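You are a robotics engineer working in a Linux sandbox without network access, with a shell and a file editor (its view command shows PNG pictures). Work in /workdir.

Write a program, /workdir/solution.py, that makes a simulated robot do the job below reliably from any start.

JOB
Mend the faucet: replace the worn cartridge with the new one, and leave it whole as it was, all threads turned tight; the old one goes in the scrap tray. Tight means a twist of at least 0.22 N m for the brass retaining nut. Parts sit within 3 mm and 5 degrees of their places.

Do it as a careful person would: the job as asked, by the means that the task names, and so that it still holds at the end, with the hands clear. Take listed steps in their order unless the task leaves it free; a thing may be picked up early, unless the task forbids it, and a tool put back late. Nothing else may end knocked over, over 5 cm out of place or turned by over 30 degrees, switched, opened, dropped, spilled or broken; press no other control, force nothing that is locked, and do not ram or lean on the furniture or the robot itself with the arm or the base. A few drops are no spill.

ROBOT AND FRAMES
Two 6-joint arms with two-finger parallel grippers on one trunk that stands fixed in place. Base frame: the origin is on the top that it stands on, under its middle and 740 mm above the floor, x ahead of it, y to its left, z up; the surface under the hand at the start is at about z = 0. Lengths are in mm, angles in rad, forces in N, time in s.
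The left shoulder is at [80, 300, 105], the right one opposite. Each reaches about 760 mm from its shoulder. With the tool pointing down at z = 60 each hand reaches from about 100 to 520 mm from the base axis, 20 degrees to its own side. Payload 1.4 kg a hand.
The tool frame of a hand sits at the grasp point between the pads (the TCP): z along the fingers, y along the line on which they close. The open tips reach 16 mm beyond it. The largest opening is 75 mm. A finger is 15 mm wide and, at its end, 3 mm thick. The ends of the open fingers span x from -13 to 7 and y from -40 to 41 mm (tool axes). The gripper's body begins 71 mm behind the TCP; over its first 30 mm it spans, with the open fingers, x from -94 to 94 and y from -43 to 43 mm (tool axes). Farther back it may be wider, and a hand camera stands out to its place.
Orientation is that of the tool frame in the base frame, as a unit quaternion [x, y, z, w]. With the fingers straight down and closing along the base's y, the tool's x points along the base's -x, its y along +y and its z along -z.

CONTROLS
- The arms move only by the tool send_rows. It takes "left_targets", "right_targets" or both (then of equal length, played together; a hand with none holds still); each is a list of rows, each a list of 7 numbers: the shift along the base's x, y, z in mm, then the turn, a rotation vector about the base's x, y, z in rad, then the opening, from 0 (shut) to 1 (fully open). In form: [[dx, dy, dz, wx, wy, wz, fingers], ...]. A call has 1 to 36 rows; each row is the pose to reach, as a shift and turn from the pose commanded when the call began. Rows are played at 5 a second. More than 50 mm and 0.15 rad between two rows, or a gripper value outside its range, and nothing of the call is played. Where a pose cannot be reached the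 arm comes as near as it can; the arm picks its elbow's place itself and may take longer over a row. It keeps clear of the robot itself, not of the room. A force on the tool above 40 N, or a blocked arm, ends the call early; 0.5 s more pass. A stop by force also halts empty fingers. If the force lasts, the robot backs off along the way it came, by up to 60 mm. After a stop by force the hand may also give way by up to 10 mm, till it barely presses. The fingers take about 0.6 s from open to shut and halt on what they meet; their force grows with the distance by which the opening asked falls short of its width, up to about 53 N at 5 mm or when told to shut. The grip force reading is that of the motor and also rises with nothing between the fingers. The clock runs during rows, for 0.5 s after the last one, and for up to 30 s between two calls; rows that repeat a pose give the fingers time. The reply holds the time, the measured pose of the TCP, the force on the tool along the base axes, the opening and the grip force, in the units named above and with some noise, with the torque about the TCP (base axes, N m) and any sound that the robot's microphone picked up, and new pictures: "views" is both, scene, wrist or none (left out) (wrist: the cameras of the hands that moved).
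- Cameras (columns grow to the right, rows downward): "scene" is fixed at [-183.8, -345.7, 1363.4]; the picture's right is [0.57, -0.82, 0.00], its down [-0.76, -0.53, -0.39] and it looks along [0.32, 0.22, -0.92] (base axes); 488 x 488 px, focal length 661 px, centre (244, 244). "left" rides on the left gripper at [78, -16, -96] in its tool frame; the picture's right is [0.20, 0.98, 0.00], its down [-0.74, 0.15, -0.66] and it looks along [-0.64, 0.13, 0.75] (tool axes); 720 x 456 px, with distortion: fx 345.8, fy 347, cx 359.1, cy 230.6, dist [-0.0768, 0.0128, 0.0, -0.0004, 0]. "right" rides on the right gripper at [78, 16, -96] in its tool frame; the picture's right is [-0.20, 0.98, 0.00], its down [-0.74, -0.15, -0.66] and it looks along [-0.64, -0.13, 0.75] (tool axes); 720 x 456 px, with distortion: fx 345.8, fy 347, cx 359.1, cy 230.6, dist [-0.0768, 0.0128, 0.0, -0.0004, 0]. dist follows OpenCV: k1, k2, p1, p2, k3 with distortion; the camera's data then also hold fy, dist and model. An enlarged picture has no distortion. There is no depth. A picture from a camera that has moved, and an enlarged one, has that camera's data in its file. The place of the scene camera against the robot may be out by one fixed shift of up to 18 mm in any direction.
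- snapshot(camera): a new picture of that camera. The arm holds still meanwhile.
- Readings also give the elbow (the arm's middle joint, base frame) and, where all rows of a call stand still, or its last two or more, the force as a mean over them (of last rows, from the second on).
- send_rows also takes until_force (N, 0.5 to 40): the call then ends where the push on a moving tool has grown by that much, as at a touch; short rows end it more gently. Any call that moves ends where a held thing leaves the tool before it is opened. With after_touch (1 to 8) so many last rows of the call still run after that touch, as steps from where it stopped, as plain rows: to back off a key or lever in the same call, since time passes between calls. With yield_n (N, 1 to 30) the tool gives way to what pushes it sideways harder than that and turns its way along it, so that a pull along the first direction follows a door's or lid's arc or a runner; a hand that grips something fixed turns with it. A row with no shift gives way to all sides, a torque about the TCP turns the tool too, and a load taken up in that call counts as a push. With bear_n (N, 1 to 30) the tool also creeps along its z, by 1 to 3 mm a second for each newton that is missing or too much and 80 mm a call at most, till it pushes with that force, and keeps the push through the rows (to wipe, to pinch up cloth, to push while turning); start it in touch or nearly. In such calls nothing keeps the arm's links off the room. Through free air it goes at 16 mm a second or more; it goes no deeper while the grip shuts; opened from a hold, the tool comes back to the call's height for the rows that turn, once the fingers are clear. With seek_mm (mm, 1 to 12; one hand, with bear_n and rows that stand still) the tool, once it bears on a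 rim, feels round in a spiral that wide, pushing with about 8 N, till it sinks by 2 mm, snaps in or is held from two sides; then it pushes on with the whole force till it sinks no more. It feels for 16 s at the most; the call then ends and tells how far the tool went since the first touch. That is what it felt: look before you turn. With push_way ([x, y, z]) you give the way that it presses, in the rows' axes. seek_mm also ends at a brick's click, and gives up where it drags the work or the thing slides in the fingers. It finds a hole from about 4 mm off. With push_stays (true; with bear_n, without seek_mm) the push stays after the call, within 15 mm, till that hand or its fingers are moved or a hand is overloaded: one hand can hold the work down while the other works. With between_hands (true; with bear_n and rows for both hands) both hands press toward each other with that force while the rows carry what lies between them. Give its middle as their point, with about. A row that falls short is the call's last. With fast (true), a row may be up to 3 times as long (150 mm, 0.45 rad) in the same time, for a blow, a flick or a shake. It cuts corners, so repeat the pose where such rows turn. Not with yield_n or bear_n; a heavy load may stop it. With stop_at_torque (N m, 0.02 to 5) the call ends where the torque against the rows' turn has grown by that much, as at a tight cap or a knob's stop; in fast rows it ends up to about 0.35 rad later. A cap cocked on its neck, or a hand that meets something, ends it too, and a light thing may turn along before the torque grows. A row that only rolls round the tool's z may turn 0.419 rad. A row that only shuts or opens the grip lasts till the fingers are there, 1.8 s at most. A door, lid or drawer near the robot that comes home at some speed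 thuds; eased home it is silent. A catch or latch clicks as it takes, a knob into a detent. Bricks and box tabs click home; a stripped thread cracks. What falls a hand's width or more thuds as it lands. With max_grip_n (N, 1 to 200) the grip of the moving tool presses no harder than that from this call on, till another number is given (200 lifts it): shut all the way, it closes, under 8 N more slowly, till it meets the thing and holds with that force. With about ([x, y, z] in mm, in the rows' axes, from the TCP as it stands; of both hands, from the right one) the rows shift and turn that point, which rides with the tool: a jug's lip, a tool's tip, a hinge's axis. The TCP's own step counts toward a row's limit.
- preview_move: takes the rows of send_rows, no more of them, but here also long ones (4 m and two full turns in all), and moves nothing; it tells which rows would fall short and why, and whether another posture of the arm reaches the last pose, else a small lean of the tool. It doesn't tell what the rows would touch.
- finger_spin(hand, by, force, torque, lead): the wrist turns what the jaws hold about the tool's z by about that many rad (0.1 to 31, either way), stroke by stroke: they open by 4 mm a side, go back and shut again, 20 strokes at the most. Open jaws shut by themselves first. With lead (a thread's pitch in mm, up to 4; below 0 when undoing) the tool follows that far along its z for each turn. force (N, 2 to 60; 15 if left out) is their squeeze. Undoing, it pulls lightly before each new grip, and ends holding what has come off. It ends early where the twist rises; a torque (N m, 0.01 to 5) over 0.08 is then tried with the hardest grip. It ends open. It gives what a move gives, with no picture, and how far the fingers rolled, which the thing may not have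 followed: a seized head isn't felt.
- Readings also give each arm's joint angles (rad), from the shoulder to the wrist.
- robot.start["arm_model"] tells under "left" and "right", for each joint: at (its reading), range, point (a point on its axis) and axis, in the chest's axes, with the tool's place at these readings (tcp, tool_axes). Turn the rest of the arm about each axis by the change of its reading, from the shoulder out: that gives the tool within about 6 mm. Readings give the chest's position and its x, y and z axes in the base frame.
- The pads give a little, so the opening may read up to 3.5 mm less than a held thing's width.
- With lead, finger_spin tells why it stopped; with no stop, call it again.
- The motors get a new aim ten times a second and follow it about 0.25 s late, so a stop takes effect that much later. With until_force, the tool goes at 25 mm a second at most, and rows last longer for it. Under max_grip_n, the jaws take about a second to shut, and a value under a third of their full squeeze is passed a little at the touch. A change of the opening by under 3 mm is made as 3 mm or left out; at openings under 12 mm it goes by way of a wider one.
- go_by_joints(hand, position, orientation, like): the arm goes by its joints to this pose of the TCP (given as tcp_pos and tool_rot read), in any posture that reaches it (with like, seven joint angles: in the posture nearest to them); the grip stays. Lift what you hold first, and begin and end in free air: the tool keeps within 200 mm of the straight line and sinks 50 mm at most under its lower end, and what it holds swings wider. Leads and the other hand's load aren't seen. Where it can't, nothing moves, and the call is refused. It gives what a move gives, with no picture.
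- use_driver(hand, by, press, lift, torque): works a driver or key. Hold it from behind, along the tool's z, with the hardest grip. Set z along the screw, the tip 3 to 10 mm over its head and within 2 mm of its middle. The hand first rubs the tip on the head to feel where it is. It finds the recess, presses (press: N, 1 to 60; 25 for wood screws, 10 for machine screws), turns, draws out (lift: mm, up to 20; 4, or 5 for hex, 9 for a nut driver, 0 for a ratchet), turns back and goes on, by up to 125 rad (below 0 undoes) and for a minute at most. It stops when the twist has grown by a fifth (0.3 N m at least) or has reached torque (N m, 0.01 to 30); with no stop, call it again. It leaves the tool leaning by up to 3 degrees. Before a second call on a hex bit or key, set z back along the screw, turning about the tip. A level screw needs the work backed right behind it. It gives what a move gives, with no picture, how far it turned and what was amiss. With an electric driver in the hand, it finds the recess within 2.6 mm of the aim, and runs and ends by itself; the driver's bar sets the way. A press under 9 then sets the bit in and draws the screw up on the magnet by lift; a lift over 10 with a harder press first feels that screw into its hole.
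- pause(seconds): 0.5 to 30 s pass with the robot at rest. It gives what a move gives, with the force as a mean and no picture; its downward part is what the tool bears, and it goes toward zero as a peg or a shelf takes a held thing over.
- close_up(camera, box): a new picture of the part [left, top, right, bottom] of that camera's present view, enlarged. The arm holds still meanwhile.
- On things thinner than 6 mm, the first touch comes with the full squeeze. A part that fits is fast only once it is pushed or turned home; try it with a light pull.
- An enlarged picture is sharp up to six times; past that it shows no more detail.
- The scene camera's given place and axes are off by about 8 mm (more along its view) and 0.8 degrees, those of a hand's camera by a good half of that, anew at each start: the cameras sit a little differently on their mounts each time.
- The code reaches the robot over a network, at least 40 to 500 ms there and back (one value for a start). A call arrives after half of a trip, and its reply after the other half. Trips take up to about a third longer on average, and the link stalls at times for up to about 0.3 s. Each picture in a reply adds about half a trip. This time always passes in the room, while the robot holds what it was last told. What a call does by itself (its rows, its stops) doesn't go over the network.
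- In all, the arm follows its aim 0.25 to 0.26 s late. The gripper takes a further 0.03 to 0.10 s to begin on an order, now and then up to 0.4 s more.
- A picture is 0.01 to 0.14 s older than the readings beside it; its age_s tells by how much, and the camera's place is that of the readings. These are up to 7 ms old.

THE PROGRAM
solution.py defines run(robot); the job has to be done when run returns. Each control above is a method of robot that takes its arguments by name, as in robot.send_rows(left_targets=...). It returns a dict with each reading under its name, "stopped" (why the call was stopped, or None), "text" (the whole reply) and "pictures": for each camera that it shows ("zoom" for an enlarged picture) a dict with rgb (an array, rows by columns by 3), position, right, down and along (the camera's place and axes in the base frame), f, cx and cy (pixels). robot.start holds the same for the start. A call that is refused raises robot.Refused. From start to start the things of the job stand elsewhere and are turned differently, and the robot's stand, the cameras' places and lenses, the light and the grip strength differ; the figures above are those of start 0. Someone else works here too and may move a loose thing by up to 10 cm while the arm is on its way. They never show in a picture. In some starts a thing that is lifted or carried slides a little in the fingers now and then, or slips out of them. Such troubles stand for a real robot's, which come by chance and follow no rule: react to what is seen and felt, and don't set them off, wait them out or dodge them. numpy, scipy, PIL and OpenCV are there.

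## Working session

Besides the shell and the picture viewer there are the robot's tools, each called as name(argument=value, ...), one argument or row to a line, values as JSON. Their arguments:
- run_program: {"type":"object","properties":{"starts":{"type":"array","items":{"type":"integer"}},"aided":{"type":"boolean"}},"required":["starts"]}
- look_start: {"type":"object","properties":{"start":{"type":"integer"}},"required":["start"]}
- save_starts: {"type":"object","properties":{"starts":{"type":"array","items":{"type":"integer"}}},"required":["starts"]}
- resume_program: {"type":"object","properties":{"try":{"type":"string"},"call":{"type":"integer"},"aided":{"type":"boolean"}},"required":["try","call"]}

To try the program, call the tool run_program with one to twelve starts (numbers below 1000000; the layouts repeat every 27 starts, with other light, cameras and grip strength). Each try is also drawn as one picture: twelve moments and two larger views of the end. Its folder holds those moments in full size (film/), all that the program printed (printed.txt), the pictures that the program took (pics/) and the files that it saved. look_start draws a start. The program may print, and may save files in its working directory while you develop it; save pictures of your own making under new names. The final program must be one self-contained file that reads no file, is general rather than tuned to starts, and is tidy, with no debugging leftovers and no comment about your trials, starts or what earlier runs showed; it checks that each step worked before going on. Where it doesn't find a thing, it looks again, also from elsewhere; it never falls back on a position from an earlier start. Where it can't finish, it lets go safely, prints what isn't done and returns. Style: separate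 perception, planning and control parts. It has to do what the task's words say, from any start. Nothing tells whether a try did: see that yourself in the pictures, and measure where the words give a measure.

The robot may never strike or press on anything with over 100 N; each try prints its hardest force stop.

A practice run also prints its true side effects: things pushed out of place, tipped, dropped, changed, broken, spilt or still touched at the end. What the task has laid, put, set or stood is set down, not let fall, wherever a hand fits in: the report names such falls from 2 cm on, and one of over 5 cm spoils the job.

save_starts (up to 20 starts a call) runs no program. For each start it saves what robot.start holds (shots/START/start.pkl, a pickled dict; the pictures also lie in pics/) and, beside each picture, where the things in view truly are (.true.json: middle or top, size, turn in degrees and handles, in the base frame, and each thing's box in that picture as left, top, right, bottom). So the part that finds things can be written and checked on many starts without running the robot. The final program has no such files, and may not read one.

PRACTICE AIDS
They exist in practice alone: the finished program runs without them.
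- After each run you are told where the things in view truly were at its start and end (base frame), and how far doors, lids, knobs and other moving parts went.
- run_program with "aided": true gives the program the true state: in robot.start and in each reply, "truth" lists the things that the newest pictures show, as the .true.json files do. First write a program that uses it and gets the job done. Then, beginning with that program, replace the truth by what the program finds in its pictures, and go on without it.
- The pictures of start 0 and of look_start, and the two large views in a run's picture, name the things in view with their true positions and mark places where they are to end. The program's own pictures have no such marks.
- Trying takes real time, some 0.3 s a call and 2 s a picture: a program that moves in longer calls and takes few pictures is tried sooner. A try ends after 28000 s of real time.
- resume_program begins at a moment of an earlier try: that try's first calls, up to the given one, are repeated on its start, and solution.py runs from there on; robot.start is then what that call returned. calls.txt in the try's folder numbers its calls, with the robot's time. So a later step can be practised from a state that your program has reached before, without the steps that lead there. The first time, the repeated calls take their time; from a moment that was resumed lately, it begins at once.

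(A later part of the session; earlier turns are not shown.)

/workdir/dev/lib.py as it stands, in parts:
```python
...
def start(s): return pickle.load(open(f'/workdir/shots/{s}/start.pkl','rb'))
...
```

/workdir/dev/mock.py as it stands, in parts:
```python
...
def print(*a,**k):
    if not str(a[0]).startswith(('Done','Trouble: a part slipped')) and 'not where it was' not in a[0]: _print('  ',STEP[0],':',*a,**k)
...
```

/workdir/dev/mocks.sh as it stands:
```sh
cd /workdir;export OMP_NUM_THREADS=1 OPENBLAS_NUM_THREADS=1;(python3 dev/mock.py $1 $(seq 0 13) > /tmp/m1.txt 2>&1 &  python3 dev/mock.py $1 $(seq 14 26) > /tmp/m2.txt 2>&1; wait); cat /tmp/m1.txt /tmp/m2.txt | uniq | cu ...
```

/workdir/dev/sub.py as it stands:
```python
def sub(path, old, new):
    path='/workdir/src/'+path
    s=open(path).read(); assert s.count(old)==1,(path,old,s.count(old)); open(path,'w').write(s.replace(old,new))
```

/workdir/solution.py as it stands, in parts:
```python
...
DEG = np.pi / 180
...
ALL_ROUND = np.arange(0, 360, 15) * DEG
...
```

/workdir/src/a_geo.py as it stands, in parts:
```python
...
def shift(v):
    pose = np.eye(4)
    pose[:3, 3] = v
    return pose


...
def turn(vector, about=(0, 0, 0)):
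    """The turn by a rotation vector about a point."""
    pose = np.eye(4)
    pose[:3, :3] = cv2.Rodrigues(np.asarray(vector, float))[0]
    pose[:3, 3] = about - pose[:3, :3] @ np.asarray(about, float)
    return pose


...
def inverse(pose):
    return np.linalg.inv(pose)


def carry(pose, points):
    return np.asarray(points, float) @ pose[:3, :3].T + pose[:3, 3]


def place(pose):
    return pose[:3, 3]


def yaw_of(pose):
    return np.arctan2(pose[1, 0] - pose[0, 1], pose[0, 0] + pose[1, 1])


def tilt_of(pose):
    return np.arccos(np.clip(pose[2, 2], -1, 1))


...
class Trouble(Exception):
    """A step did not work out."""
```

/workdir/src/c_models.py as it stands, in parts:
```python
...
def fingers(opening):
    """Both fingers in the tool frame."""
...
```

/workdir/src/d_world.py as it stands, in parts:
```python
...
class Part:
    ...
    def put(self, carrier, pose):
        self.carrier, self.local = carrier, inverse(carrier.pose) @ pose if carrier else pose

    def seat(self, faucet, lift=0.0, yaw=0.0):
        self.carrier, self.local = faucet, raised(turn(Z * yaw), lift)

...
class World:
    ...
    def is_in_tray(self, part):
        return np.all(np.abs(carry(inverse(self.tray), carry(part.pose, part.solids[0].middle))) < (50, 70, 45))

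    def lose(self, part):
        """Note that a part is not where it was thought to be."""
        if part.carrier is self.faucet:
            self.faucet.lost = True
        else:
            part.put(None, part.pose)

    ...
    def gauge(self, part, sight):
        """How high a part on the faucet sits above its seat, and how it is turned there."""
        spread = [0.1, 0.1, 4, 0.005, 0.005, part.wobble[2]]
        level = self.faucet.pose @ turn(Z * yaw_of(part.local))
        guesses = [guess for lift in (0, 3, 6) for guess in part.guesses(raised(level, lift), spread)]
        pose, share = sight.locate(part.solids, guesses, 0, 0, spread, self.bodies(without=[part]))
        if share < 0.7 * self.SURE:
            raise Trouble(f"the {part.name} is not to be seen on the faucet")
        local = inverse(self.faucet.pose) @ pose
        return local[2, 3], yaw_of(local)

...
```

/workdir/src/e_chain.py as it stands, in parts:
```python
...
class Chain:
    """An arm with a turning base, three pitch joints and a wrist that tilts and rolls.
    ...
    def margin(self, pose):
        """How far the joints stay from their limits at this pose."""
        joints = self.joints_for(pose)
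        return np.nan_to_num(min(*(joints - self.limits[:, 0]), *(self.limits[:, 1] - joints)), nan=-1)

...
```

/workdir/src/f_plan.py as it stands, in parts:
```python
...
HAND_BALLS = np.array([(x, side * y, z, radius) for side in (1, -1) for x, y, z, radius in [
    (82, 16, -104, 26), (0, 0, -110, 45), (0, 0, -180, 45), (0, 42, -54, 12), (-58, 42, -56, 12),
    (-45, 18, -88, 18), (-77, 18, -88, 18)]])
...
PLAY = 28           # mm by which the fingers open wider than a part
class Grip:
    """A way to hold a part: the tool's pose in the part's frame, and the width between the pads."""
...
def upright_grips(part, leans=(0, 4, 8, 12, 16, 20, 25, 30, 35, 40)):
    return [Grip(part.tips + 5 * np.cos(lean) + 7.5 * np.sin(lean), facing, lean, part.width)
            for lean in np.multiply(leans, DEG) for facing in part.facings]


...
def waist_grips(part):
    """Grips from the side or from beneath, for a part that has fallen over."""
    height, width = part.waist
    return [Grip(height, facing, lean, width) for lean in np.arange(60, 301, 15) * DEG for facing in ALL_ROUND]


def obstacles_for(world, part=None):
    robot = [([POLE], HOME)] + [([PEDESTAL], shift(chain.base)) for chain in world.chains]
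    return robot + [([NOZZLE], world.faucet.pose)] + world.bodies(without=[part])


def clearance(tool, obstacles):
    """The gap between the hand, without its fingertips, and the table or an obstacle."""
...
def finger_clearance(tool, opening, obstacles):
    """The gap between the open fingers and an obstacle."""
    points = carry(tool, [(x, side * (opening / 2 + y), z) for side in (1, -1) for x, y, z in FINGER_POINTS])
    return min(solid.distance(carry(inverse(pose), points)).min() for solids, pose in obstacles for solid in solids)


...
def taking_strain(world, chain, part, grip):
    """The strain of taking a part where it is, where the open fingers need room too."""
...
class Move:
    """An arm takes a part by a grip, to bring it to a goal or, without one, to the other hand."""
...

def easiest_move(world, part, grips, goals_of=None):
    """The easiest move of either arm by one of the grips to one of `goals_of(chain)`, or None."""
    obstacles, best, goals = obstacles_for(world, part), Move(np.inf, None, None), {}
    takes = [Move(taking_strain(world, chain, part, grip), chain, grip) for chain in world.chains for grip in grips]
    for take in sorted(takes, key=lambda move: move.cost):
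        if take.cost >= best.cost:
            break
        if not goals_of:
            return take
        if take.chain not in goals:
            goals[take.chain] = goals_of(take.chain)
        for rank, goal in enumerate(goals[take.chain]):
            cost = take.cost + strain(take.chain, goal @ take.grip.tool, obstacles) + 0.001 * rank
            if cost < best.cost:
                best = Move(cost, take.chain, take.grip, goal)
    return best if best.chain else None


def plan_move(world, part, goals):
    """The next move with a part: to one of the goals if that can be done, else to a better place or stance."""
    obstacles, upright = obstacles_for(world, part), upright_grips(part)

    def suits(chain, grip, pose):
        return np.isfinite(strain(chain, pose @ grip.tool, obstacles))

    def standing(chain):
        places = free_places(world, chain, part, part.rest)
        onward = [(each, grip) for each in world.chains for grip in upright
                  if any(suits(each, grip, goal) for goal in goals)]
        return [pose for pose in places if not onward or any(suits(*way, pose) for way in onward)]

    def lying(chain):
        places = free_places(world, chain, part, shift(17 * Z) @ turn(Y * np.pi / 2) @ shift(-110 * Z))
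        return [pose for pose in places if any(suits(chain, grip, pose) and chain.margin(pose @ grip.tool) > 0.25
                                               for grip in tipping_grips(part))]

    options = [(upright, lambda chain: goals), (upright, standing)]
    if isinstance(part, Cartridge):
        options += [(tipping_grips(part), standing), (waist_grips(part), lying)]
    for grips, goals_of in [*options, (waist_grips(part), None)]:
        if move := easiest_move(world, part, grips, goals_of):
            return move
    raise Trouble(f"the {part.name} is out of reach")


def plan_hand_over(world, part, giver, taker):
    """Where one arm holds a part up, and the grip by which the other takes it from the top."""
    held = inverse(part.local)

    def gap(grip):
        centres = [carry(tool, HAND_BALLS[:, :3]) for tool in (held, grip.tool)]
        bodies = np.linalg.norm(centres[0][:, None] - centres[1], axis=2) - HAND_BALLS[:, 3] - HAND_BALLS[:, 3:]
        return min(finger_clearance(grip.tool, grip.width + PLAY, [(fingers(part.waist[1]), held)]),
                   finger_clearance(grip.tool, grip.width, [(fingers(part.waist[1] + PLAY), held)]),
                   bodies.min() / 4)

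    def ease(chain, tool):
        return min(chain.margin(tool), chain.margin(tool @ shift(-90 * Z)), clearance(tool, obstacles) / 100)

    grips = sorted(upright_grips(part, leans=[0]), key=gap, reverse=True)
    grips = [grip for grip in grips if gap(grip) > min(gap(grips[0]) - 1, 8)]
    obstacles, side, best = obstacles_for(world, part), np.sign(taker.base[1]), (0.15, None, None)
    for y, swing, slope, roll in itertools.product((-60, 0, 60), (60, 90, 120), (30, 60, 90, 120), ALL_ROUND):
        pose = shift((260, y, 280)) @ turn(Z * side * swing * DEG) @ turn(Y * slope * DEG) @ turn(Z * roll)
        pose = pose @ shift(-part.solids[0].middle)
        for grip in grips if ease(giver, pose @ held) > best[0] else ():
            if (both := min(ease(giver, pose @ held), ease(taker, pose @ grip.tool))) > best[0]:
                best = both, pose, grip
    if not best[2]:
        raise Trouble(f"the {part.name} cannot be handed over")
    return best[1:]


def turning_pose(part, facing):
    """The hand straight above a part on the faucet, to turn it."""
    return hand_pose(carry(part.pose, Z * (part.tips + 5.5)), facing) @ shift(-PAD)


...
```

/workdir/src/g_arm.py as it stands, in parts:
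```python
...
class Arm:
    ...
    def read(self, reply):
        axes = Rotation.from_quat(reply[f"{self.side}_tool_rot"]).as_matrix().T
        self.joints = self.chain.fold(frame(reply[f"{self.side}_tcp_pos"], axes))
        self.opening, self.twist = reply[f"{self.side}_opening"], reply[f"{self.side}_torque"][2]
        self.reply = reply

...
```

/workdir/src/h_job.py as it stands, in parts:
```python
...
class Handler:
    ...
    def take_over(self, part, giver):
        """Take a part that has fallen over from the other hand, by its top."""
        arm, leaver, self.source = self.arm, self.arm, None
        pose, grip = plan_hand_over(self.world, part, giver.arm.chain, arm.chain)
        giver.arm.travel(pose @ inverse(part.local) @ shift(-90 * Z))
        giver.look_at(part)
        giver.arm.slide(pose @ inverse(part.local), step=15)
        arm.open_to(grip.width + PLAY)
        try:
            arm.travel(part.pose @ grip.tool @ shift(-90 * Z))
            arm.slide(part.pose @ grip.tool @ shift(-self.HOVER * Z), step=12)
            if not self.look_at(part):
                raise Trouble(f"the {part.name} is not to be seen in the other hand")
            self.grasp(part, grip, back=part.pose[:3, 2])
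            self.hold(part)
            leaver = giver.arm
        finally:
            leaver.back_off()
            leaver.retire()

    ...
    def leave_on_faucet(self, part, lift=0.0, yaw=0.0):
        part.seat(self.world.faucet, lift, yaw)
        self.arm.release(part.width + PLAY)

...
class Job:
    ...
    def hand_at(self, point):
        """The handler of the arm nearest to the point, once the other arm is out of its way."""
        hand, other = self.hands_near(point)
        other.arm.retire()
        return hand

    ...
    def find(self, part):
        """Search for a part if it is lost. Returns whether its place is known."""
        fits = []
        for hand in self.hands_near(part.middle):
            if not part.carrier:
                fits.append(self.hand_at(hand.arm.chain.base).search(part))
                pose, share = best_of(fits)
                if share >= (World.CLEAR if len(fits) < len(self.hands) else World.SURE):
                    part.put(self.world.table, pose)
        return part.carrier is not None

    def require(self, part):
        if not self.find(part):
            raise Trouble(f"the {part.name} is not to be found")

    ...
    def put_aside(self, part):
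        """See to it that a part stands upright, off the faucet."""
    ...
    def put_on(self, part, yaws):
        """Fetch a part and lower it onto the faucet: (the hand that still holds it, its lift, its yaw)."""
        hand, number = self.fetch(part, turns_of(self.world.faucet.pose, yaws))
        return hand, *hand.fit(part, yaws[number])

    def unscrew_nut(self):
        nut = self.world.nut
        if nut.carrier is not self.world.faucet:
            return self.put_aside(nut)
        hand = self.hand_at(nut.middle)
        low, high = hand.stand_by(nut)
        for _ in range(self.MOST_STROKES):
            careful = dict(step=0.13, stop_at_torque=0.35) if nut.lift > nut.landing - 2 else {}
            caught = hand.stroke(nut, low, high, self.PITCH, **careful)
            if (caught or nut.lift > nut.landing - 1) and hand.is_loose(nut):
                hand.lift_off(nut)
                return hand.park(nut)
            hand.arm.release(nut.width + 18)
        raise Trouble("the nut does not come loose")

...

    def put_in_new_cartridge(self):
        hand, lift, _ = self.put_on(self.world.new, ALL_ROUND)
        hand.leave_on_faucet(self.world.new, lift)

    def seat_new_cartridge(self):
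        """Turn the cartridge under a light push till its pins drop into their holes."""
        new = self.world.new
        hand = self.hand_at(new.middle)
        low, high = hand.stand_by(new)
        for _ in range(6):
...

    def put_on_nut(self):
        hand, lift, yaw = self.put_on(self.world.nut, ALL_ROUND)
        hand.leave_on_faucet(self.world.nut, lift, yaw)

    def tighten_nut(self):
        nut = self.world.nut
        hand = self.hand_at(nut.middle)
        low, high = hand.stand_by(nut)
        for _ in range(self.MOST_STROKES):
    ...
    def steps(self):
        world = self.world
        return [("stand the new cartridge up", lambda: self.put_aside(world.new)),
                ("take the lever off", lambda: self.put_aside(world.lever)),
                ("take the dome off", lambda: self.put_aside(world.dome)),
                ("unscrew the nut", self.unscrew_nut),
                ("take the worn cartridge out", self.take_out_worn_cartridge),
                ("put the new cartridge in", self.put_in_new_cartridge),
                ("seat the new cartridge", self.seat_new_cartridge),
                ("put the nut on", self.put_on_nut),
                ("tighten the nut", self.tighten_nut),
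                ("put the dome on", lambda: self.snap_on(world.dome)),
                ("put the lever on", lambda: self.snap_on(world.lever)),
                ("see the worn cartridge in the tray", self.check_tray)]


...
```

```bash
cd /workdir; cat /tmp/m1.txt /tmp/m2.txt | uniq | cut -c1-330 | head -90; cat dev/lib.py
```

```text
   take the lever off : Trouble: the lever cannot be handed over.
   unscrew the nut : Trouble: the nut cannot be handed over.
   unscrew the nut : Stopped: the nut cannot be handed over. Not done: unscrew the nut, take the worn cartridge out, put the new cartridge in, seat the new cartridge, put the nut on, tighten the nut, put the dome on, put the lever on, see the worn cartridge in the tray.
0 FAIL 16s t=543 -6.6 385 34 rl12 (243,-466) <lever270@252,-498,0> rl90 (252,-498) rl90 ll0H (226,110) rd4 (244,-468) (176,-532) <nut180@270,-389,0> rn180 (270,-389) rn180 (270,-389) <nut180@243,-410,0> rn180 (243,-410) rn180 (244,-411) rn180 (244,-411)
1 FAIL 14s t=754 18.8 400 11 rl20 (135,-58) ld4 (220,492) (144,552) lw4 (344,377) <worn90@383,337,0> rn12 <nut@124,459,0> ln4 <nut@265,364,0> ln4 <nut90@270,368,0> ln90 rn0H (268,-28) ln4 ld4 rl20
   take the dome off : Trouble: the dome is out of reach.
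   take the dome off : Stopped: the dome is out of reach. Not done: take the dome off, unscrew the nut, take the worn cartridge out, put the new cartridge in, seat the new cartridge, put the nut on, tighten the nut, put the dome on, put the lever on, see the worn cartridge in the tray.
2 FAIL 7s t=147 25.2 383 250 rl12 (306,-331) rd8 <dome90@126,-17,0>
   seat the new cartridge : Trouble: the new cartridge is not to be seen on the faucet.
   seat the new cartridge : Stopped: the new cartridge is not to be seen on the faucet. Not done: seat the new cartridge, put the nut on, tighten the nut, put the dome on, put the lever on, see the worn cartridge in the tray.
3 FAIL 13s t=560 5.8 407 155 rn54 (272,-432) rl12 (203,-502) rd4 (132,-60) (240,-240) lw20 (339,250) rn4 <new90@272,-426,0> rn54 <new90@233,-446,0> rn90 (286,-434) rn54 (284,-436) rn4 <new90@208,-188,0>
4 FAIL 16s t=761 21.8 440 147 rn90 (279,-422) rn54 (280,-420) <new90@285,-443,0> rn54 (280,-420) <new90@308,-382,0> rn54 (280,-420) rl12 (215,-490) rd4 (340,-492) (336,-188) lw16 <worn90@365,340,0> <worn@355,316,0> rn4 rn4 rd4 rl12
   seat the new cartridge : Trouble: the new cartridge is not to be seen on the faucet.
   seat the new cartridge : Stopped: the new cartridge is not to be seen on the faucet. Not done: seat the new cartridge, put the nut on, tighten the nut, put the dome on, put the lever on, see the worn cartridge in the tray.
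5 FAIL 10s t=396 24.2 400 248 rl12 (302,-350) rd8 (240,-140) (152,-100) lw12 (346,484) rn8 <new90@186,-63,0>
6 OK 19s t=903 -59.1 405 45 rn90 (301,-234) ln54 (108,132) <new90@115,145,0> ln54 (108,132) rl16 (302,-230) rd4 (204,-532) <dome@225,-473,0> (184,-560) lw12 (251,237) rn8 <new90@123,-130,0> rn120 (230,-266) ln54 (108,132) rn8 <nut@140,-492,0> rn4 rd4 rl16
   unscrew the nut : Trouble: the nut is not to be seen on the faucet.
   unscrew the nut : Stopped: the nut is not to be seen on the faucet. Not done: unscrew the nut, take the worn cartridge out, put the new cartridge in, seat the new cartridge, put the nut on, tighten the nut, put the dome on, put the lever on, see the worn cartridge in the tray.
7 FAIL 8s t=331 24.5 408 104 rn54 (204,-504) rl12 (94,-101) rd4 (296,-508) <nut@223,-276,0>
8 OK 17s t=742 21.9 400 -5 ll12 (223,486) <lever@275,427,0> ld4 (212,528) (180,424) lw8 (316,354) <worn90@303,357,0> rn12 <nut@193,425,0> ln8 ld4 ll8 (223,490) <lever270@279,451,0> ll90 rl0H (170,-142) rl20
9 OK 16s t=827 18.1 464 14 rn54 <new90@432,-346,0> rn54 (240,-472) rl20 (164,-529) <lever270@140,-480,0> rl90 ll0H (125,-58) <lever@121,-32,0> rd4 (164,-532) (252,-568) lw35 (262,251) rn8 <nut@268,-488,0> rn8 rd8 rl12 (211,-500) rl16
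10 OK 18s t=846 9.3 453 153 rn90 (251,-458) <new90@309,-423,0> rn90 (278,-425) rn54 (276,-424) rl12 (206,-490) rd4 (372,-424) (320,-500) <nut180@335,-494,0> <nut@338,-498,0> lw30 (340,228) rn4 <new90@363,-191,0> rn120 (275,-466) rn54 (240,-412) rn4 rn4 rd4 rl12
11 OK 20s t=883 -5.3 441 36 rn90 (304,-358) rn54 (304,-356) rl12 (235,-474) rd8 (332,-448) <dome90@333,-454,0> rd90 ld0H (140,-80) (332,-448) lw16 <worn90@260,-138,0> rw135 lw0H (308,268) lw0 <worn90@366,343,0> <worn@366,346,0> lw0 (333,438) rn8 rn8 rd4 rl12
   take the lever off : Trouble: the lever cannot be handed over.
   seat the new cartridge : Trouble: the new cartridge is not to be seen on the faucet.
   seat the new cartridge : Stopped: the new cartridge is not to be seen on the faucet. Not done: seat the new cartridge, put the nut on, tighten the nut, put the dome on, put the lever on, see the worn cartridge in the tray.
12 FAIL 13s t=521 13.5 417 214 rl12 (306,-331) <lever180@330,-250,0> rl180 (330,-250) <lever@412,-265,0> rd4 (284,-412) (272,-316) lw12 (277,324) rn8 <new90@245,-117,0> rn54 (224,-488) rn8 <new90@162,-76,0>
   seat the new cartridge : Trouble: the new cartridge is not to be seen on the faucet.
   seat the new cartridge : Stopped: the new cartridge is not to be seen on the faucet. Not done: seat the new cartridge, put the nut on, tighten the nut, put the dome on, put the lever on, see the worn cartridge in the tray.
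13 FAIL 8s t=424 23.5 435 118 rl16 (227,-506) rd4 (340,-264) (240,-360) lw25 (372,187) <worn90@309,188,0> rn8 <new90@193,-239,0>
   seat the new cartridge : Trouble: the new cartridge is not to be seen on the faucet.
   seat the new cartridge : Stopped: the new cartridge is not to be seen on the faucet. Not done: seat the new cartridge, put the nut on, tighten the nut, put the dome on, put the lever on, see the worn cartridge in the tray.
14 FAIL 18s t=579 24.2 399 138 rn54 (188,-120) rl16 (127,6) ld8 (272,432) (204,504) lw8 <worn90@280,-66,0> rw54 (96,-132) lw0 (349,313) ln8 <new90@152,-70,0> <new@145,-78,0> ln8 <new90@171,-37,0>
   seat the new cartridge : Trouble: the new cartridge is not to be seen on the faucet.
   seat the new cartridge : Stopped: the new cartridge is not to be seen on the faucet. Not done: seat the new cartridge, put the nut on, tighten the nut, put the dome on, put the lever on, see the worn cartridge in the tray.
15 FAIL 13s t=535 5.1 448 211 rn54 (268,-440) <new90@243,-404,0> rn90 (270,-441) <new@280,-397,0> rl12 (231,-478) rd8 (364,-332) (328,-480) lw12 <worn90@354,119,0> lw54 (288,432) lw0 (292,292) rn8 <new90@261,-130,0>
   unscrew the nut : Trouble: the nut cannot be handed over.
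16 OK 20s t=946 13.0 449 10 rl12 (290,-390) rd4 (236,-476) (332,-480) <nut180@338,-208,0> rn180 (338,-208) rn180 (339,-208) rn180 (340,-208) rn180 (341,-207) <nut@356,-178,0> lw8 (314,350) rn8 rn8 <nut90@332,-78,0> rn90 ln0H (260,232) ln8 <nut90@230,207,0> ln120 rn0H (332,-480) rn8 rd4 rl12
17 OK 13s t=735 22.5 439 55 rl12 (282,-410) rd4 (220,-492) (332,-492) lw16 (279,231) <worn90@328,224,0> rn8 rn4 rd4 <dome90@240,-492,0> <dome@210,-433,0> rd4 rl12 <lever270@298,-207,0> rl105 ll0H (358,97) rl12
18 OK 14s t=938 10.0 416 199 rl16 (265,-98) ld4 (276,420) (216,496) <nut@299,295,0> lw4 (334,329) rn12 ln4 ld4 <dome180@344,389,0> <dome@302,395,0> ld4 <dome@113,-49,0> rd20 rl16
19 OK 18s t=819 7.9 400 219 ll12 (377,252) ld4 (320,460) <dome@319,460,0> (160,440) lw8 <worn90@363,204,0> lw75 (413,374) lw54 (252,272) lw0 <worn90@304,260,0> lw60 (399,446) lw54 (252,272) <worn@279,268,0> lw0 (278,374) rn12 ln8 ld0 ll12
20 OK 16s t=847 -5.5 384 36 rn90 (230,-486) rn54 (228,-484) <new90@180,-477,0> rn90 (230,-486) rn54 (228,-484) rl12 (325,-184) rd4 (220,-388) <dome90@279,-151,0> rd90 ld0H (344,148) (220,-388) <nut@197,-383,0> lw16 (319,285) <new@258,-446,0> rn4 rn4 ld16 rl12
21 OK 24s t=848 11.8 405 -1 rl16 (146,10) ld8 (180,520) (312,288) lw8 (275,415) rn12 <new90@231,-74,0> ln90 (278,538) ln54 <new90@272,497,0> ln90 (278,538) <new@278,495,0> ln8 ln8 ld8 <dome90@415,33,0> ld90 rd0H (152,-96) ld8 rl16
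   take the lever off : Trouble: the lever cannot be handed over.
22 OK 21s t=770 24.0 402 238 rl12 (290,-390) <lever180@386,-205,0> rl180 (386,-205) rl180 (387,-205) <lever180@394,-211,0> rl180 (394,-211) <lever@382,-218,0> rd8 (292,-392) (240,-472) lw12 (329,415) rn8 rn8 rd8 <lever@331,-251,0> rl12 (294,-391) rl12
23 FAIL 13s t=667 10.6 381 176 rl16 (329,-234) rd4 (220,-492) <nut180@125,7,0> ln150 <nut@221,111,0> lw12 (354,206) <worn90@411,230,0> <worn@414,177,0> rn4 ln25 rd4 rl16
24 OK 15s t=792 -5.6 469 36 rl16 (214,-490) rd4 (360,-456) <dome@190,-235,0> (268,-280) lw25 (298,219) rn8 rn8 rd30 (368,-416) rd4 <dome90@207,-239,0> <dome@286,-238,0> rd4 <dome90@292,-242,0> rd90 ld0H (192,108) rd4 rl16
   put the nut on : Trouble: the nut cannot be handed over.
   put the nut on : Stopped: the nut cannot be handed over. Not done: put the nut on, tighten the nut, put the dome on, put the lever on, see the worn cartridge in the tray.
25 FAIL 16s t=586 5.5 386 166 rl16 (302,-243) rd4 (216,-512) <nut@150,-173,0> lw16 (386,213) <new@245,-382,0> rn4 rn35 <nut180@182,-199,0> rn180 (182,-199) rn180 (183,-199) rn180 (183,-199) <nut180@192,-200,0> rn180 (192,-200) rn180 (192,-200)
26 OK 17s t=852 10.7 425 15 rl12 (282,-410) <lever270@284,-414,0> rl90 ll0H (176,-69) rd4 (284,-412) (260,-252) lw30 (257,296) <new@381,-317,0> rn8 rn4 <nut180@360,-209,0> rn150 ln0H (192,72) <nut@189,10,0> rn8 rd4 rl12 (286,-411) rl8
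import glob,json,pickle,time,os
for _f in sorted(glob.glob('/workdir/src/[a-h]_*.py')): exec(compile(open(_f).read(),_f,'exec'))
from PIL import Image
np.set_printoptions(precision=2,suppress=True,linewidth=200)
def picture(path):
    d=json.load(open(path.replace('.png','.json')));d['rgb']=np.array(Image.open(path).convert('RGB'));return d
def load(path,fix=np.eye(4)):
    v=View(picture(path));v.pose=fix@v.given;return v
def save(im,path='/workdir/v.png'): cv2.imwrite(path,im[...,::-1])
def overlay(view,bodies,others=(),k=1,gamma=.7,crop=None):
    im=cv2.resize((255*(view.rgb/255.)**gamma).astype(np.uint8),None,fx=k,fy=k,interpolation=cv2.INTER_CUBIC)
    cols=[(0,255,0),(255,0,255),(0,255,255),(255,255,0)]
    for i,(s,p) in enumerate(bodies):
        m=carry_marks(p,visible_marks(s,p,view.eye,[b for j,b in enumerate(bodies) if j!=i]+list(others)))
        for u in view.project(m[:,:3]):
            if view.shows(u): cv2.circle(im,tuple((((u+.5)*k-.5)*16).round().astype(int)),12,cols[i%4],-1,cv2.LINE_AA,4)
    return im
def tile(ims,cols,scale=1):
    h=max(i.shape[0] for i in ims);w=max(i.shape[1] for i in ims)
    ims=[cv2.copyMakeBorder(i,0,h-i.shape[0],0,w-i.shape[1],0) for i in ims];ims+=[ims[0]*0]*(-len(ims)%cols)
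    im=np.vstack([np.hstack(ims[i:i+cols]) for i in range(0,len(ims),cols)])
    return im if scale==1 else cv2.resize(im,None,fx=scale,fy=scale,interpolation=cv2.INTER_AREA)
def start(s): return pickle.load(open(f'/workdir/shots/{s}/start.pkl','rb'))
def tool_of(r,h):
    T=shift(r[h+'_tcp_pos']);T[:3,:3]=Rotation.from_quat(r[h+'_tool_rot']).as_matrix();return T
def truth_of(s):
    T={}
    for c in('scene','left','right'):
        for t in json.load(open(f'/workdir/shots/{s%27}/pics/000_{c}.true.json'))['things']: T.setdefault(t['name'],t)
    f=T['old kitchen faucet'];a=np.radians(f['yaw']);T['F']=shift(np.array(f['centre'])*[1,1,0])@turn(Z*a)@shift([72.5,-40,0])
    return T
def pics_of(run):
    """call number -> picture file"""
    L=pickle.load(open(f'/workdir/runs/{run}/log.pkl','rb'))
    ns=[n for n,name,_ in L['calls'] if name in('snapshot','close_up')]
    fs=[f for f in sorted(glob.glob(f'/workdir/runs/{run}/pics/*.png'),key=lambda f:int(os.path.basename(f).split('_')[0])) if not os.path.basename(f).startswith('000')]
    return dict(zip(ns[::-1],fs[::-1])),L
```

```bash
cd /workdir; cat > dev/t40.py <<'E'
exec(open('/workdir/dev/lib.py').read())
S=start(0);C={h:Chain(S['arm_model'][h],shift([0,0,105])) for h in('left','right')}
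print(C['right'].limits)
# margins for hands at hand-over place, tool pointing inward
c=C['right']
for x in (200,260,320,380):
  for z in (150,220,280):
    row=[]
    for swing in (30,45,60,75,90):
      for slope in (30,60,90,120):
        best=-1
        for roll in ALL_ROUND:
            # tool z pointing at +y swing, slope from straight down
            t=shift((x,0,z))@turn(Z*swing*DEG)@turn(Y*(np.pi-slope*DEG))@turn(Z*roll)
            best=max(best,min(c.margin(t),c.margin(t@shift(-90*Z))))
        row.append(best)
    print(x,z,np.array(row).reshape(5,4).round(2).tolist())
E
python3 dev/t40.py
```

```text
[[-2.58  3.02]
 [-1.54  2.06]
 [ 0.5   3.05]
 [-1.54  1.54]
 [ 0.03  3.11]
 [-2.06  2.06]]
200 150 [[0.24, 0.61, 0.06, -1.0], [0.35, 0.7, 0.05, -1.0], [0.39, 0.64, 0.02, -1.0], [0.38, 0.65, 0.02, -1.0], [0.32, 0.73, 0.11, -1.0]]
200 220 [[-0.04, 0.39, 0.07, -1.0], [0.08, 0.68, 0.31, -1.0], [0.13, 0.77, 0.28, -1.0], [0.13, 0.75, 0.3, -1.0], [0.04, 0.61, 0.29, -1.0]]
200 280 [[-0.33, 0.17, 0.07, -1.0], [-0.18, 0.5, 0.5, -1.0], [-0.12, 0.61, 0.44, -0.15], [-0.13, 0.6, 0.5, -0.14], [-0.23, 0.42, 0.39, -1.0]]
260 150 [[0.33, 0.78, 0.19, -1.0], [0.41, 0.73, 0.03, -1.0], [0.43, 0.71, 0.02, -1.0], [0.38, 0.76, 0.09, -1.0], [0.28, 0.67, 0.19, -1.0]]
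260 220 [[0.06, 0.69, 0.36, -1.0], [0.14, 0.84, 0.31, -1.0], [0.16, 0.86, 0.3, -1.0], [0.11, 0.78, 0.33, -1.0], [-0.0, 0.54, 0.24, -1.0]]
260 280 [[-0.22, 0.5, 0.47, -1.0], [-0.13, 0.65, 0.55, -0.15], [-0.1, 0.69, 0.53, -0.1], [-0.16, 0.6, 0.57, -1.0], [-0.31, 0.33, 0.24, -1.0]]
320 150 [[0.41, 0.88, 0.18, -1.0], [0.45, 0.79, 0.07, -1.0], [0.43, 0.82, 0.1, -1.0], [0.35, 0.86, 0.28, -1.0], [0.23, 0.61, 0.17, -1.0]]
320 220 [[0.13, 0.87, 0.39, -1.0], [0.18, 0.95, 0.33, -1.0], [0.16, 0.93, 0.34, -1.0], [0.06, 0.8, 0.45, -1.0], [-0.07, 0.47, 0.17, -1.0]]
320 280 [[-0.17, 0.68, 0.62, -1.0], [-0.11, 0.76, 0.57, -0.19], [-0.13, 0.73, 0.58, -1.0], [-0.23, 0.58, 0.56, -1.0], [-0.47, 0.25, 0.17, -1.0]]
380 150 [[0.43, 0.92, 0.23, -1.0], [0.46, 0.88, 0.16, -1.0], [0.42, 0.95, 0.28, -1.0], [0.31, 0.8, 0.41, -1.0], [0.16, 0.57, 0.12, -1.0]]
380 220 [[0.14, 0.99, 0.43, -1.0], [0.17, 1.03, 0.39, -1.0], [0.12, 0.96, 0.46, -1.0], [0.01, 0.77, 0.47, -1.0], [-0.18, 0.38, 0.12, -1.0]]
380 280 [[-0.22, 0.78, 0.65, -1.0], [-0.18, 0.83, 0.62, -1.0], [-0.21, 0.76, 0.68, -1.0], [-0.45, 0.55, 0.52, -1.0], [-1.0, 0.14, 0.12, -1.0]]
```

```bash
cd /workdir; ls runs | tail -22; ls runs/029_start30 | head -30; cat dev/tr.sh dev/lg.sh dev/slips.py; for d in runs/029_*; do echo == $d; cut -c1-400 $d/printed.txt | tail -5; done
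```

```text
024_start1
024_start21
024_start26
024_start4
024_start9
025_start1
026_start1
027_start0
027_start4
028_start0
029_start27
029_start28
029_start30
029_start32
029_start34
029_start36
029_start41
029_start45
029_start48
029_start53
031_start32
031_start34
calls.txt
film
film.png
log.pkl
log.txt
pics
printed.txt
solution.py
state_108.pkl
state_172.pkl
state_207.pkl
state_277.pkl
state_306.pkl
state_41.pkl
state_53.pkl
state_74.pkl
#!/bin/bash
for d in runs/$1_start*; do echo "== $d"; grep -a "Trouble\|thud\|Stopped\|Error\|False\|left the\|out of reach\|crack" $d/log.txt | grep -v "stroke False" | cut -c1-${2:-170}; done
#!/bin/bash
# run first last [width]
awk -v a=$2 -v b=$3 '$1>=a && $1<=b' runs/$1/log.txt | grep -av "${5:-  fit }" | sed 's/  */ /g; s/; the commanded pose is now the measured one//' | cut -c1-${4:-150}
import sys,glob,pickle,re
import numpy as np
for d in sorted(glob.glob(f'/workdir/runs/{sys.argv[1]}_start*')):
    try: L=pickle.load(open(d+'/log.pkl','rb'))
    except Exception: continue
    lines=open(d+'/log.txt',errors='replace').read().split('\n')
    for i,l in enumerate(lines):
        if 'slipped' in l:
            n=int(l.split()[0]);ctx=[x for x in lines[:i] if ' take ' in x][-1]
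            c=[r for m,_,r in L['calls'] if m<=n and 'left_tcp_pos' in r][-1]
            h='left' if 'left' in [x for x in lines[:i] if 'travel' in x][-1] else 'right'
            name=ctx.split('take ')[1].strip()
            tr=[(m,t['centre'],t['tilt']) for m,_,r in L['calls'] if m>n for t in r.get('truth') or [] if name in t['name']][:1]
            print(d.split('_start')[1],'call',n,'t',c['t'],'take at',ctx.split()[1],name,'tcp',c[h+'_tcp_pos'],'->',tr, str(c['stopped'])[:60])
== runs/029_start27
0/12 troubles 3 t=107 real 536
== runs/029_start28
12/12 troubles 1 t=705 real 4367
== runs/029_start30
8/12 troubles 5 t=532 real 2893
== runs/029_start32
5/12 troubles 3 t=522 real 2906
== runs/029_start34
4/12 troubles 1 t=304 real 1936
== runs/029_start36
6/12 troubles 5 t=468 real 2509
== runs/029_start41
12/12 troubles 1 t=686 real 4009
== runs/029_start45
10/12 troubles 3 t=754 real 4300
== runs/029_start48
12/12 troubles 1 t=685 real 4254
== runs/029_start53
10/12 troubles 3 t=614 real 3561
```

```bash
cd /workdir; cat > /tmp/ed.py <<'E'
exec(open('/workdir/dev/sub.py').read())
sub('f_plan.py','''    return [Grip(height, facing, lean, width) for lean in np.arange(60, 301, 15) * DEG for facing in ALL_ROUND]''',
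'''    return [Grip(height, facing, sign * lean, width)
            for lean in np.arange(60, 151, 15) * DEG for sign in (1, -1) for facing in ALL_ROUND]''')
sub('f_plan.py','''def easiest_move(world, part, grips, goals_of=None):
    """The easiest move of either arm by one of the grips to one of `goals_of(chain)`, or None."""
    obstacles, best, goals = obstacles_for(world, part), Move(np.inf, None, None), {}
    takes = [Move(taking_strain(world, chain, part, grip), chain, grip) for chain in world.chains for grip in grips]
    for take in sorted(takes, key=lambda move: move.cost):
        if take.cost >= best.cost:
            break
        if not goals_of:
            return take
''','''def takes_of(world, part, grips):
    """The ways for either arm to take a part by one of the grips, the easiest first."""
    takes = [Move(taking_strain(world, chain, part, grip), chain, grip) for chain in world.chains for grip in grips]
    return sorted((take for take in takes if np.isfinite(take.cost)), key=lambda take: take.cost)


def easiest_move(world, part, grips, goals_of):
    """The easiest move of either arm by one of the grips to one of `goals_of(chain)`, or None."""
    obstacles, best, goals = obstacles_for(world, part), Move(np.inf, None, None), {}
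    for take in takes_of(world, part, grips):
        if take.cost >= best.cost:
            break
''')
sub('f_plan.py','''    for grips, goals_of in [*options, (waist_grips(part), None)]:
        if move := easiest_move(world, part, grips, goals_of):
            return move
''','''    for grips, goals_of in options:
        if move := easiest_move(world, part, grips, goals_of):
            return move
    takes = takes_of(world, part, waist_grips(part))
    for take in sorted(takes, key=lambda take: take.cost - 0.1 * min(taking_over(part, take.grip.tool)[0], 8))[:12]:
        if plan_hand_over(world, part, take.grip.tool, take.chain):
            return take
''')
s=open('/workdir/src/f_plan.py').read()
a=s.index('def plan_hand_over');b=s.index('def turning_pose')
s=s[:a]+'''def taking_over(part, held):
    """The widest gap that a hand can keep from one that holds a part, and the grips from the top that keep it."""
    shut, opened = ([(fingers(part.waist[1] + play), held)] for play in (0, PLAY))

    def gap(grip):
        centres = [carry(tool, HAND_BALLS[:, :3]) for tool in (held, grip.tool)]
        bodies = np.linalg.norm(centres[0][:, None] - centres[1], axis=2) - HAND_BALLS[:, 3] - HAND_BALLS[:, 3:]
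        return min(finger_clearance(grip.tool, grip.width + PLAY, shut),
                   finger_clearance(grip.tool, grip.width, opened), bodies.min() / 5)

    grips = upright_grips(part, leans=[0])
    gaps = np.array([gap(grip) for grip in grips])
    return gaps.max(), list(itertools.compress(grips, gaps > min(gaps.max() - 1, 8)))


def plan_hand_over(world, part, held, giver):
    """Where an arm whose tool is at `held` on a part holds it up, and the other arm's grip; or None."""
    taker = next(chain for chain in world.chains if chain is not giver)
    obstacles, grips, best, way = obstacles_for(world, part), taking_over(part, held)[1], 0.12, None

    def ease(chain, tool):
        margin = min(chain.margin(tool), chain.margin(tool @ shift(-90 * Z)))
        return min(margin, clearance(tool, obstacles) / 100) if margin > best else margin

    spots = itertools.product((210, 290), (-60, 0, 60), (280,))
    for spot, swing, slope, roll in itertools.product(spots, (60, 90, 120), (30, 60, 75, 90, 120), ALL_ROUND):
        pose = turn(Z * np.sign(taker.base[1]) * swing * DEG) @ turn(Y * slope * DEG) @ turn(Z * roll)
        pose = shift(spot) @ pose @ shift(-part.solids[0].middle)
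        giving = ease(giver, pose @ held)
        for grip in grips if giving > best else ():
            if (both := min(giving, ease(taker, pose @ grip.tool))) > best:
                best, way = both, (pose, grip)
    return way


'''+s[b:]
open('/workdir/src/f_plan.py','w').write(s)
sub('h_job.py','''        pose, grip = plan_hand_over(self.world, part, giver.arm.chain, arm.chain)
''','''        if not (way := plan_hand_over(self.world, part, inverse(part.local), giver.arm.chain)):
            raise Trouble(f"the {part.name} cannot be handed over")
        pose, grip = way
''')
sub('d_world.py','< (50, 70, 45))','< (45, 65, 40))')
sub('d_world.py','''        if share < 0.7 * self.SURE:
            raise''','''        if share < 0.7 * self.SURE:
            part.put(None, part.pose)
            raise''')
sub('d_world.py','''    def lose(self, part):''','''    def found(self, part, pose):
        """Note where a lost part has turned up: loose, or back in its place."""
        local = inverse(self.faucet.pose) @ pose
        x, y, z = carry(local, part.solids[0].middle) - part.solids[0].middle
        if np.hypot(x, y) < 6 and abs(z) < 14 and tilt_of(local) < 0.15:
            part.seat(self.faucet, max(z, 0.1), yaw_of(local))
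        else:
            part.put(self.table, pose)

    def lose(self, part):''')
sub('h_job.py','''                    part.put(self.world.table, pose)
        return''','''                    self.world.found(part, pose)
        return''')
sub('h_job.py','''        nut = self.world.nut
        if nut.carrier is not self.world.faucet:
            return self.put_aside(nut)''','''        nut = self.world.nut
        self.require(nut)
        if nut.carrier is not self.world.faucet:
            return self.put_aside(nut)''')
sub('h_job.py','''    def put_in_new_cartridge(self):
        hand, lift, _ = self.put_on(self.world.new, ALL_ROUND)
        hand.leave_on_faucet(self.world.new, lift)

    def seat_new_cartridge(self):
        """Turn the cartridge under a light push till its pins drop into their holes."""
        new = self.world.new
        hand = self.hand_at(new.middle)
''','''    def put_in_new_cartridge(self):
        """Lower the cartridge in, and turn it under a light push till its pins drop into their holes."""
        new = self.world.new
        hand = self.lay_on(new)
''')
sub('h_job.py','''    def put_on_nut(self):
        hand, lift, yaw = self.put_on(self.world.nut, ALL_ROUND)
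        hand.leave_on_faucet(self.world.nut, lift, yaw)

    def tighten_nut(self):
        nut = self.world.nut
        hand = self.hand_at(nut.middle)
''','''    def screw_nut_on(self):
        nut = self.world.nut
        hand = self.lay_on(nut)
''')
sub('h_job.py','''    def unscrew_nut(self):''','''    def lay_on(self, part):
        """See to it that a part sits on the faucet, however it is turned. Returns the hand to turn it with."""
        self.require(part)
        if part.carrier is not self.world.faucet:
            hand, lift, yaw = self.put_on(part, ALL_ROUND)
            hand.leave_on_faucet(part, lift, yaw)
        return self.hand_at(part.middle)

    def unscrew_nut(self):''')
sub('h_job.py','''                ("seat the new cartridge", self.seat_new_cartridge),
                ("put the nut on", self.put_on_nut),
                ("tighten the nut", self.tighten_nut),
''','''                ("screw the nut on tight", self.screw_nut_on),
''')
E
python3 /tmp/ed.py; sed -i "s/<60$/<80/" dev/mock.py; bash dev/mocks.sh 1 330
```

```text
0 OK 17s t=872 8.9 413 55 rl12 (243,-466) <lever270@252,-498,0> rl105 ll0H (226,110) rd4 (244,-468) (176,-532) lw25 <worn90@248,-230,0> rw60 (62,-127) <worn90@115,-135,0> rw60 (62,-127) rw54 (60,-128) lw4 (295,271) rn8 rn8 <dome@190,-457,0> rd4 rl12
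1 OK 14s t=762 -9.8 400 36 rl20 (135,-58) ld4 (220,492) (144,552) lw4 (344,377) <worn90@383,337,0> rn12 <nut@124,459,0> ln4 <nut@265,364,0> ln4 <nut90@270,368,0> ln90 rn0H (268,-28) ln4 ld4 rl20
   take the dome off : Trouble: the dome is out of reach.
   take the dome off : Stopped: the dome is out of reach. Not done: take the dome off, unscrew the nut, take the worn cartridge out, put the new cartridge in, screw the nut on tight, put the dome on, put the lever on, see the worn cartridge in the tray.
2 FAIL 6s t=147 25.2 383 250 rl12 (306,-331) rd8 <dome90@126,-17,0>
   put the new cartridge in : Trouble: the new cartridge is not to be seen on the faucet.
3 OK 18s t=866 5.8 407 155 rn54 (272,-432) rl12 (203,-502) rd4 (132,-60) (240,-240) lw20 (339,250) rn4 <new90@272,-426,0> rn54 <new90@233,-446,0> rn90 (286,-434) rn54 (284,-436) rn4 <new90@208,-188,0> <new@185,-230,0> rn4 rn4 rd4 rl12
4 OK 16s t=761 21.8 440 147 rn90 (279,-422) rn54 (280,-420) <new90@285,-443,0> rn54 (280,-420) <new90@308,-382,0> rn54 (280,-420) rl12 (215,-490) rd4 (340,-492) (336,-188) lw16 <worn90@365,340,0> <worn@355,316,0> rn4 rn4 rd4 rl12
   put the new cartridge in : Trouble: the new cartridge is not to be seen on the faucet.
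5 OK 21s t=848 7.7 401 82 rl12 (302,-350) rd8 (240,-140) (152,-100) lw12 (346,484) rn8 <new90@186,-63,0> rn120 (397,-334) <new90@125,-59,0> <new@128,-33,0> rn8 <new90@278,-81,0> rn135 ln0H (136,-32) rn8 ln12 rd8 rl12
6 OK 18s t=903 -59.1 405 45 rn90 (301,-234) ln54 (108,132) <new90@115,145,0> ln54 (108,132) rl16 (302,-230) rd4 (204,-532) <dome@225,-473,0> (184,-560) lw12 (251,237) rn8 <new90@123,-130,0> rn120 (230,-266) ln54 (108,132) rn8 <nut@140,-492,0> rn4 rd4 rl16
   unscrew the nut : Trouble: the nut is not to be seen on the faucet.
   put the new cartridge in : Trouble: the new cartridge is not to be seen on the faucet.
   put the new cartridge in : Trouble: the new cartridge is out of reach.
   put the new cartridge in : Stopped: the new cartridge is out of reach. Not done: put the new cartridge in, screw the nut on tight, put the dome on, put the lever on, see the worn cartridge in the tray.
7 FAIL 10s t=429 24.4 408 102 rn54 (204,-504) rl12 (94,-101) rd4 (296,-508) <nut@223,-276,0> lw30 (287,254) rn8 <new90@136,-166,0>
8 OK 17s t=743 20.2 400 38 ll12 (223,486) <lever@275,427,0> ld4 (212,528) (180,424) lw8 (316,354) <worn90@303,357,0> rn12 <nut@193,425,0> ln8 ld4 ll8 (223,490) <lever270@279,451,0> ll120 rl0H (170,-142) rl20
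9 OK 16s t=823 20.6 464 54 rn54 <new90@432,-346,0> rn54 (240,-472) rl20 (164,-529) <lever270@140,-480,0> rl105 ll0H (124,-57) <lever@121,-33,0> rd4 (164,-532) (252,-568) lw35 (262,251) rn8 <nut@268,-488,0> rn8 rd8 rl12 (211,-500) rl16
10 OK 18s t=841 9.3 453 153 rn90 (251,-458) <new90@309,-423,0> rn90 (278,-425) rn54 (276,-424) rl12 (206,-490) rd4 (372,-424) (320,-500) <nut180@335,-494,0> <nut@338,-498,0> lw30 (340,228) rn4 <new90@363,-191,0> rn120 (275,-466) rn54 (240,-412) rn4 rn4 rd4 rl12
11 OK 18s t=910 5.0 447 36 rn90 (304,-358) rn54 (304,-356) rl12 (235,-474) rd8 (332,-448) <dome90@333,-454,0> rd90 ld0H (140,-80) (332,-448) <nut180@328,-468,0> rn150 ln0H (244,220) lw16 <worn90@393,59,0> lw54 (316,284) <worn@381,319,0> lw0 (333,438) rn8 ln16 rd4 rl12
12 OK 15s t=713 11.6 414 99 rl12 (306,-331) <lever180@330,-250,0> rl150 ll0H (366,206) rd4 (308,-332) (276,-420) lw12 (277,324) <worn90@316,337,0> <new@405,-158,0> rn8 rn8 rd4 <dome@323,-287,0> rd0 ll20
   put the new cartridge in : Trouble: the new cartridge is not to be seen on the faucet.
   put the new cartridge in : Trouble: the new cartridge is out of reach.
   put the new cartridge in : Stopped: the new cartridge is out of reach. Not done: put the new cartridge in, screw the nut on tight, put the dome on, put the lever on, see the worn cartridge in the tray.
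13 FAIL 8s t=413 23.5 435 118 rl16 (227,-506) rd4 (340,-264) (240,-360) lw25 (372,187) <worn90@309,188,0> rn8 <new90@193,-239,0>
   put the new cartridge in : Trouble: the new cartridge is not to be seen on the faucet.
14 OK 21s t=896 24.2 401 138 rn54 (188,-120) rl16 (127,6) ld8 (272,432) (204,504) lw8 <worn90@280,-66,0> rw54 (96,-132) lw0 (349,313) ln8 <new90@152,-70,0> <new@145,-78,0> ln8 <new90@171,-37,0> rn54 (188,-120) ln8 ln8 ld8 rl16
   put the new cartridge in : Trouble: the new cartridge is not to be seen on the faucet.
15 OK 22s t=878 5.1 450 211 rn54 (268,-440) <new90@243,-404,0> rn90 (270,-441) <new@280,-397,0> rl12 (231,-478) rd8 (364,-332) (328,-480) lw12 <worn90@354,119,0> lw54 (288,432) lw0 (292,292) rn8 <new90@261,-130,0> rn120 (190,-189) rn54 (188,-188) rn8 rn8 rd8 rl12
16 OK 16s t=838 14.9 425 36 rl12 (290,-390) rd4 (236,-476) (332,-480) <nut180@338,-208,0> rn150 ln0H (260,232) lw8 (314,350) rn8 ln8 <dome@251,-448,0> rd4 <dome90@359,-185,0> rd90 ld0H (260,232) <dome90@231,207,0> ld120 rd0H (236,-476) rd0 rl12
17 OK 13s t=735 22.5 439 55 rl12 (282,-410) rd4 (220,-492) (332,-492) lw16 (279,231) <worn90@328,224,0> rn8 rn4 rd4 <dome90@240,-492,0> <dome@210,-433,0> rd4 rl12 <lever270@298,-207,0> rl105 ll0H (358,97) rl12
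18 OK 14s t=937 10.0 416 199 rl16 (265,-98) ld4 (276,420) (216,496) <nut@299,295,0> lw4 (334,329) rn12 ln4 ld4 <dome180@344,389,0> <dome@302,395,0> ld4 <dome@113,-49,0> rd20 rl16
19 OK 19s t=819 7.9 400 219 ll12 (377,252) ld4 (320,460) <dome@319,460,0> (160,440) lw8 <worn90@363,204,0> lw75 (413,374) lw54 (252,272) lw0 <worn90@304,260,0> lw60 (399,446) lw54 (252,272) <worn@279,268,0> lw0 (278,374) rn12 ln8 ld0 ll12
20 OK 17s t=845 5.4 397 36 rn90 (230,-486) rn54 (228,-484) <new90@180,-477,0> rn90 (230,-486) rn54 (228,-484) rl12 (325,-184) rd4 (220,-388) <dome90@279,-151,0> rd90 ld0H (344,148) (220,-388) <nut@197,-382,0> lw16 (319,285) <new@258,-446,0> rn4 rn4 ld16 rl12
21 OK 25s t=852 7.0 405 -1 rl16 (146,10) ld8 (180,520) (312,288) lw8 (275,415) rn12 <new90@231,-74,0> ln90 (278,538) ln54 <new90@272,497,0> ln90 (278,538) <new@278,495,0> ln8 ln8 ld8 <dome90@415,33,0> ld90 rd0H (152,-96) ld8 rl16
22 OK 20s t=783 23.6 412 38 rl12 (290,-390) <lever180@386,-205,0> rl150 ll0H (326,190) <lever180@330,183,0> ll150 <lever270@347,76,0> ll120 rl0H (294,-393) rd8 (236,-476) (228,-328) lw12 (329,415) rn8 rn8 rd8 <lever@296,-402,0> rl12
   screw the nut on tight : Trouble: the nut is out of reach.
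   screw the nut on tight : Stopped: the nut is out of reach. Not done: screw the nut on tight, put the dome on, put the lever on, see the worn cartridge in the tray.
23 FAIL 10s t=438 16.9 423 176 rl16 (329,-234) rd4 (220,-492) <nut180@125,7,0> ln150 <nut@311,78,0> lw12 (354,206) <worn90@385,236,0> <new@332,-399,0> rn4
24 OK 16s t=792 9.9 469 36 rl16 (214,-490) rd4 (360,-456) <dome@190,-235,0> (268,-280) lw25 (298,219) rn8 rn8 rd30 (368,-416) rd4 <dome90@207,-239,0> <dome@286,-238,0> rd4 <dome90@292,-242,0> rd90 ld0H (192,108) rd4 rl16
25 OK 14s t=818 5.5 386 93 rl16 (302,-243) rd4 (216,-512) <nut@150,-173,0> lw16 (386,213) <new@245,-382,0> rn4 rn35 <nut180@182,-199,0> rn150 ln0H (228,196) ln16 <nut180@237,197,0> ln150 rn0H (368,-172) rn4 rd4 rl16
26 OK 15s t=816 10.7 425 38 rl12 (282,-410) <lever270@284,-414,0> rl120 ll0H (172,-35) rd4 (284,-412) (260,-252) lw30 (257,296) <new@381,-317,0> rn8 rn4 <nut180@360,-209,0> rn150 ln0H (188,60) <nut@170,33,0> rn8 rd4 rl12
```

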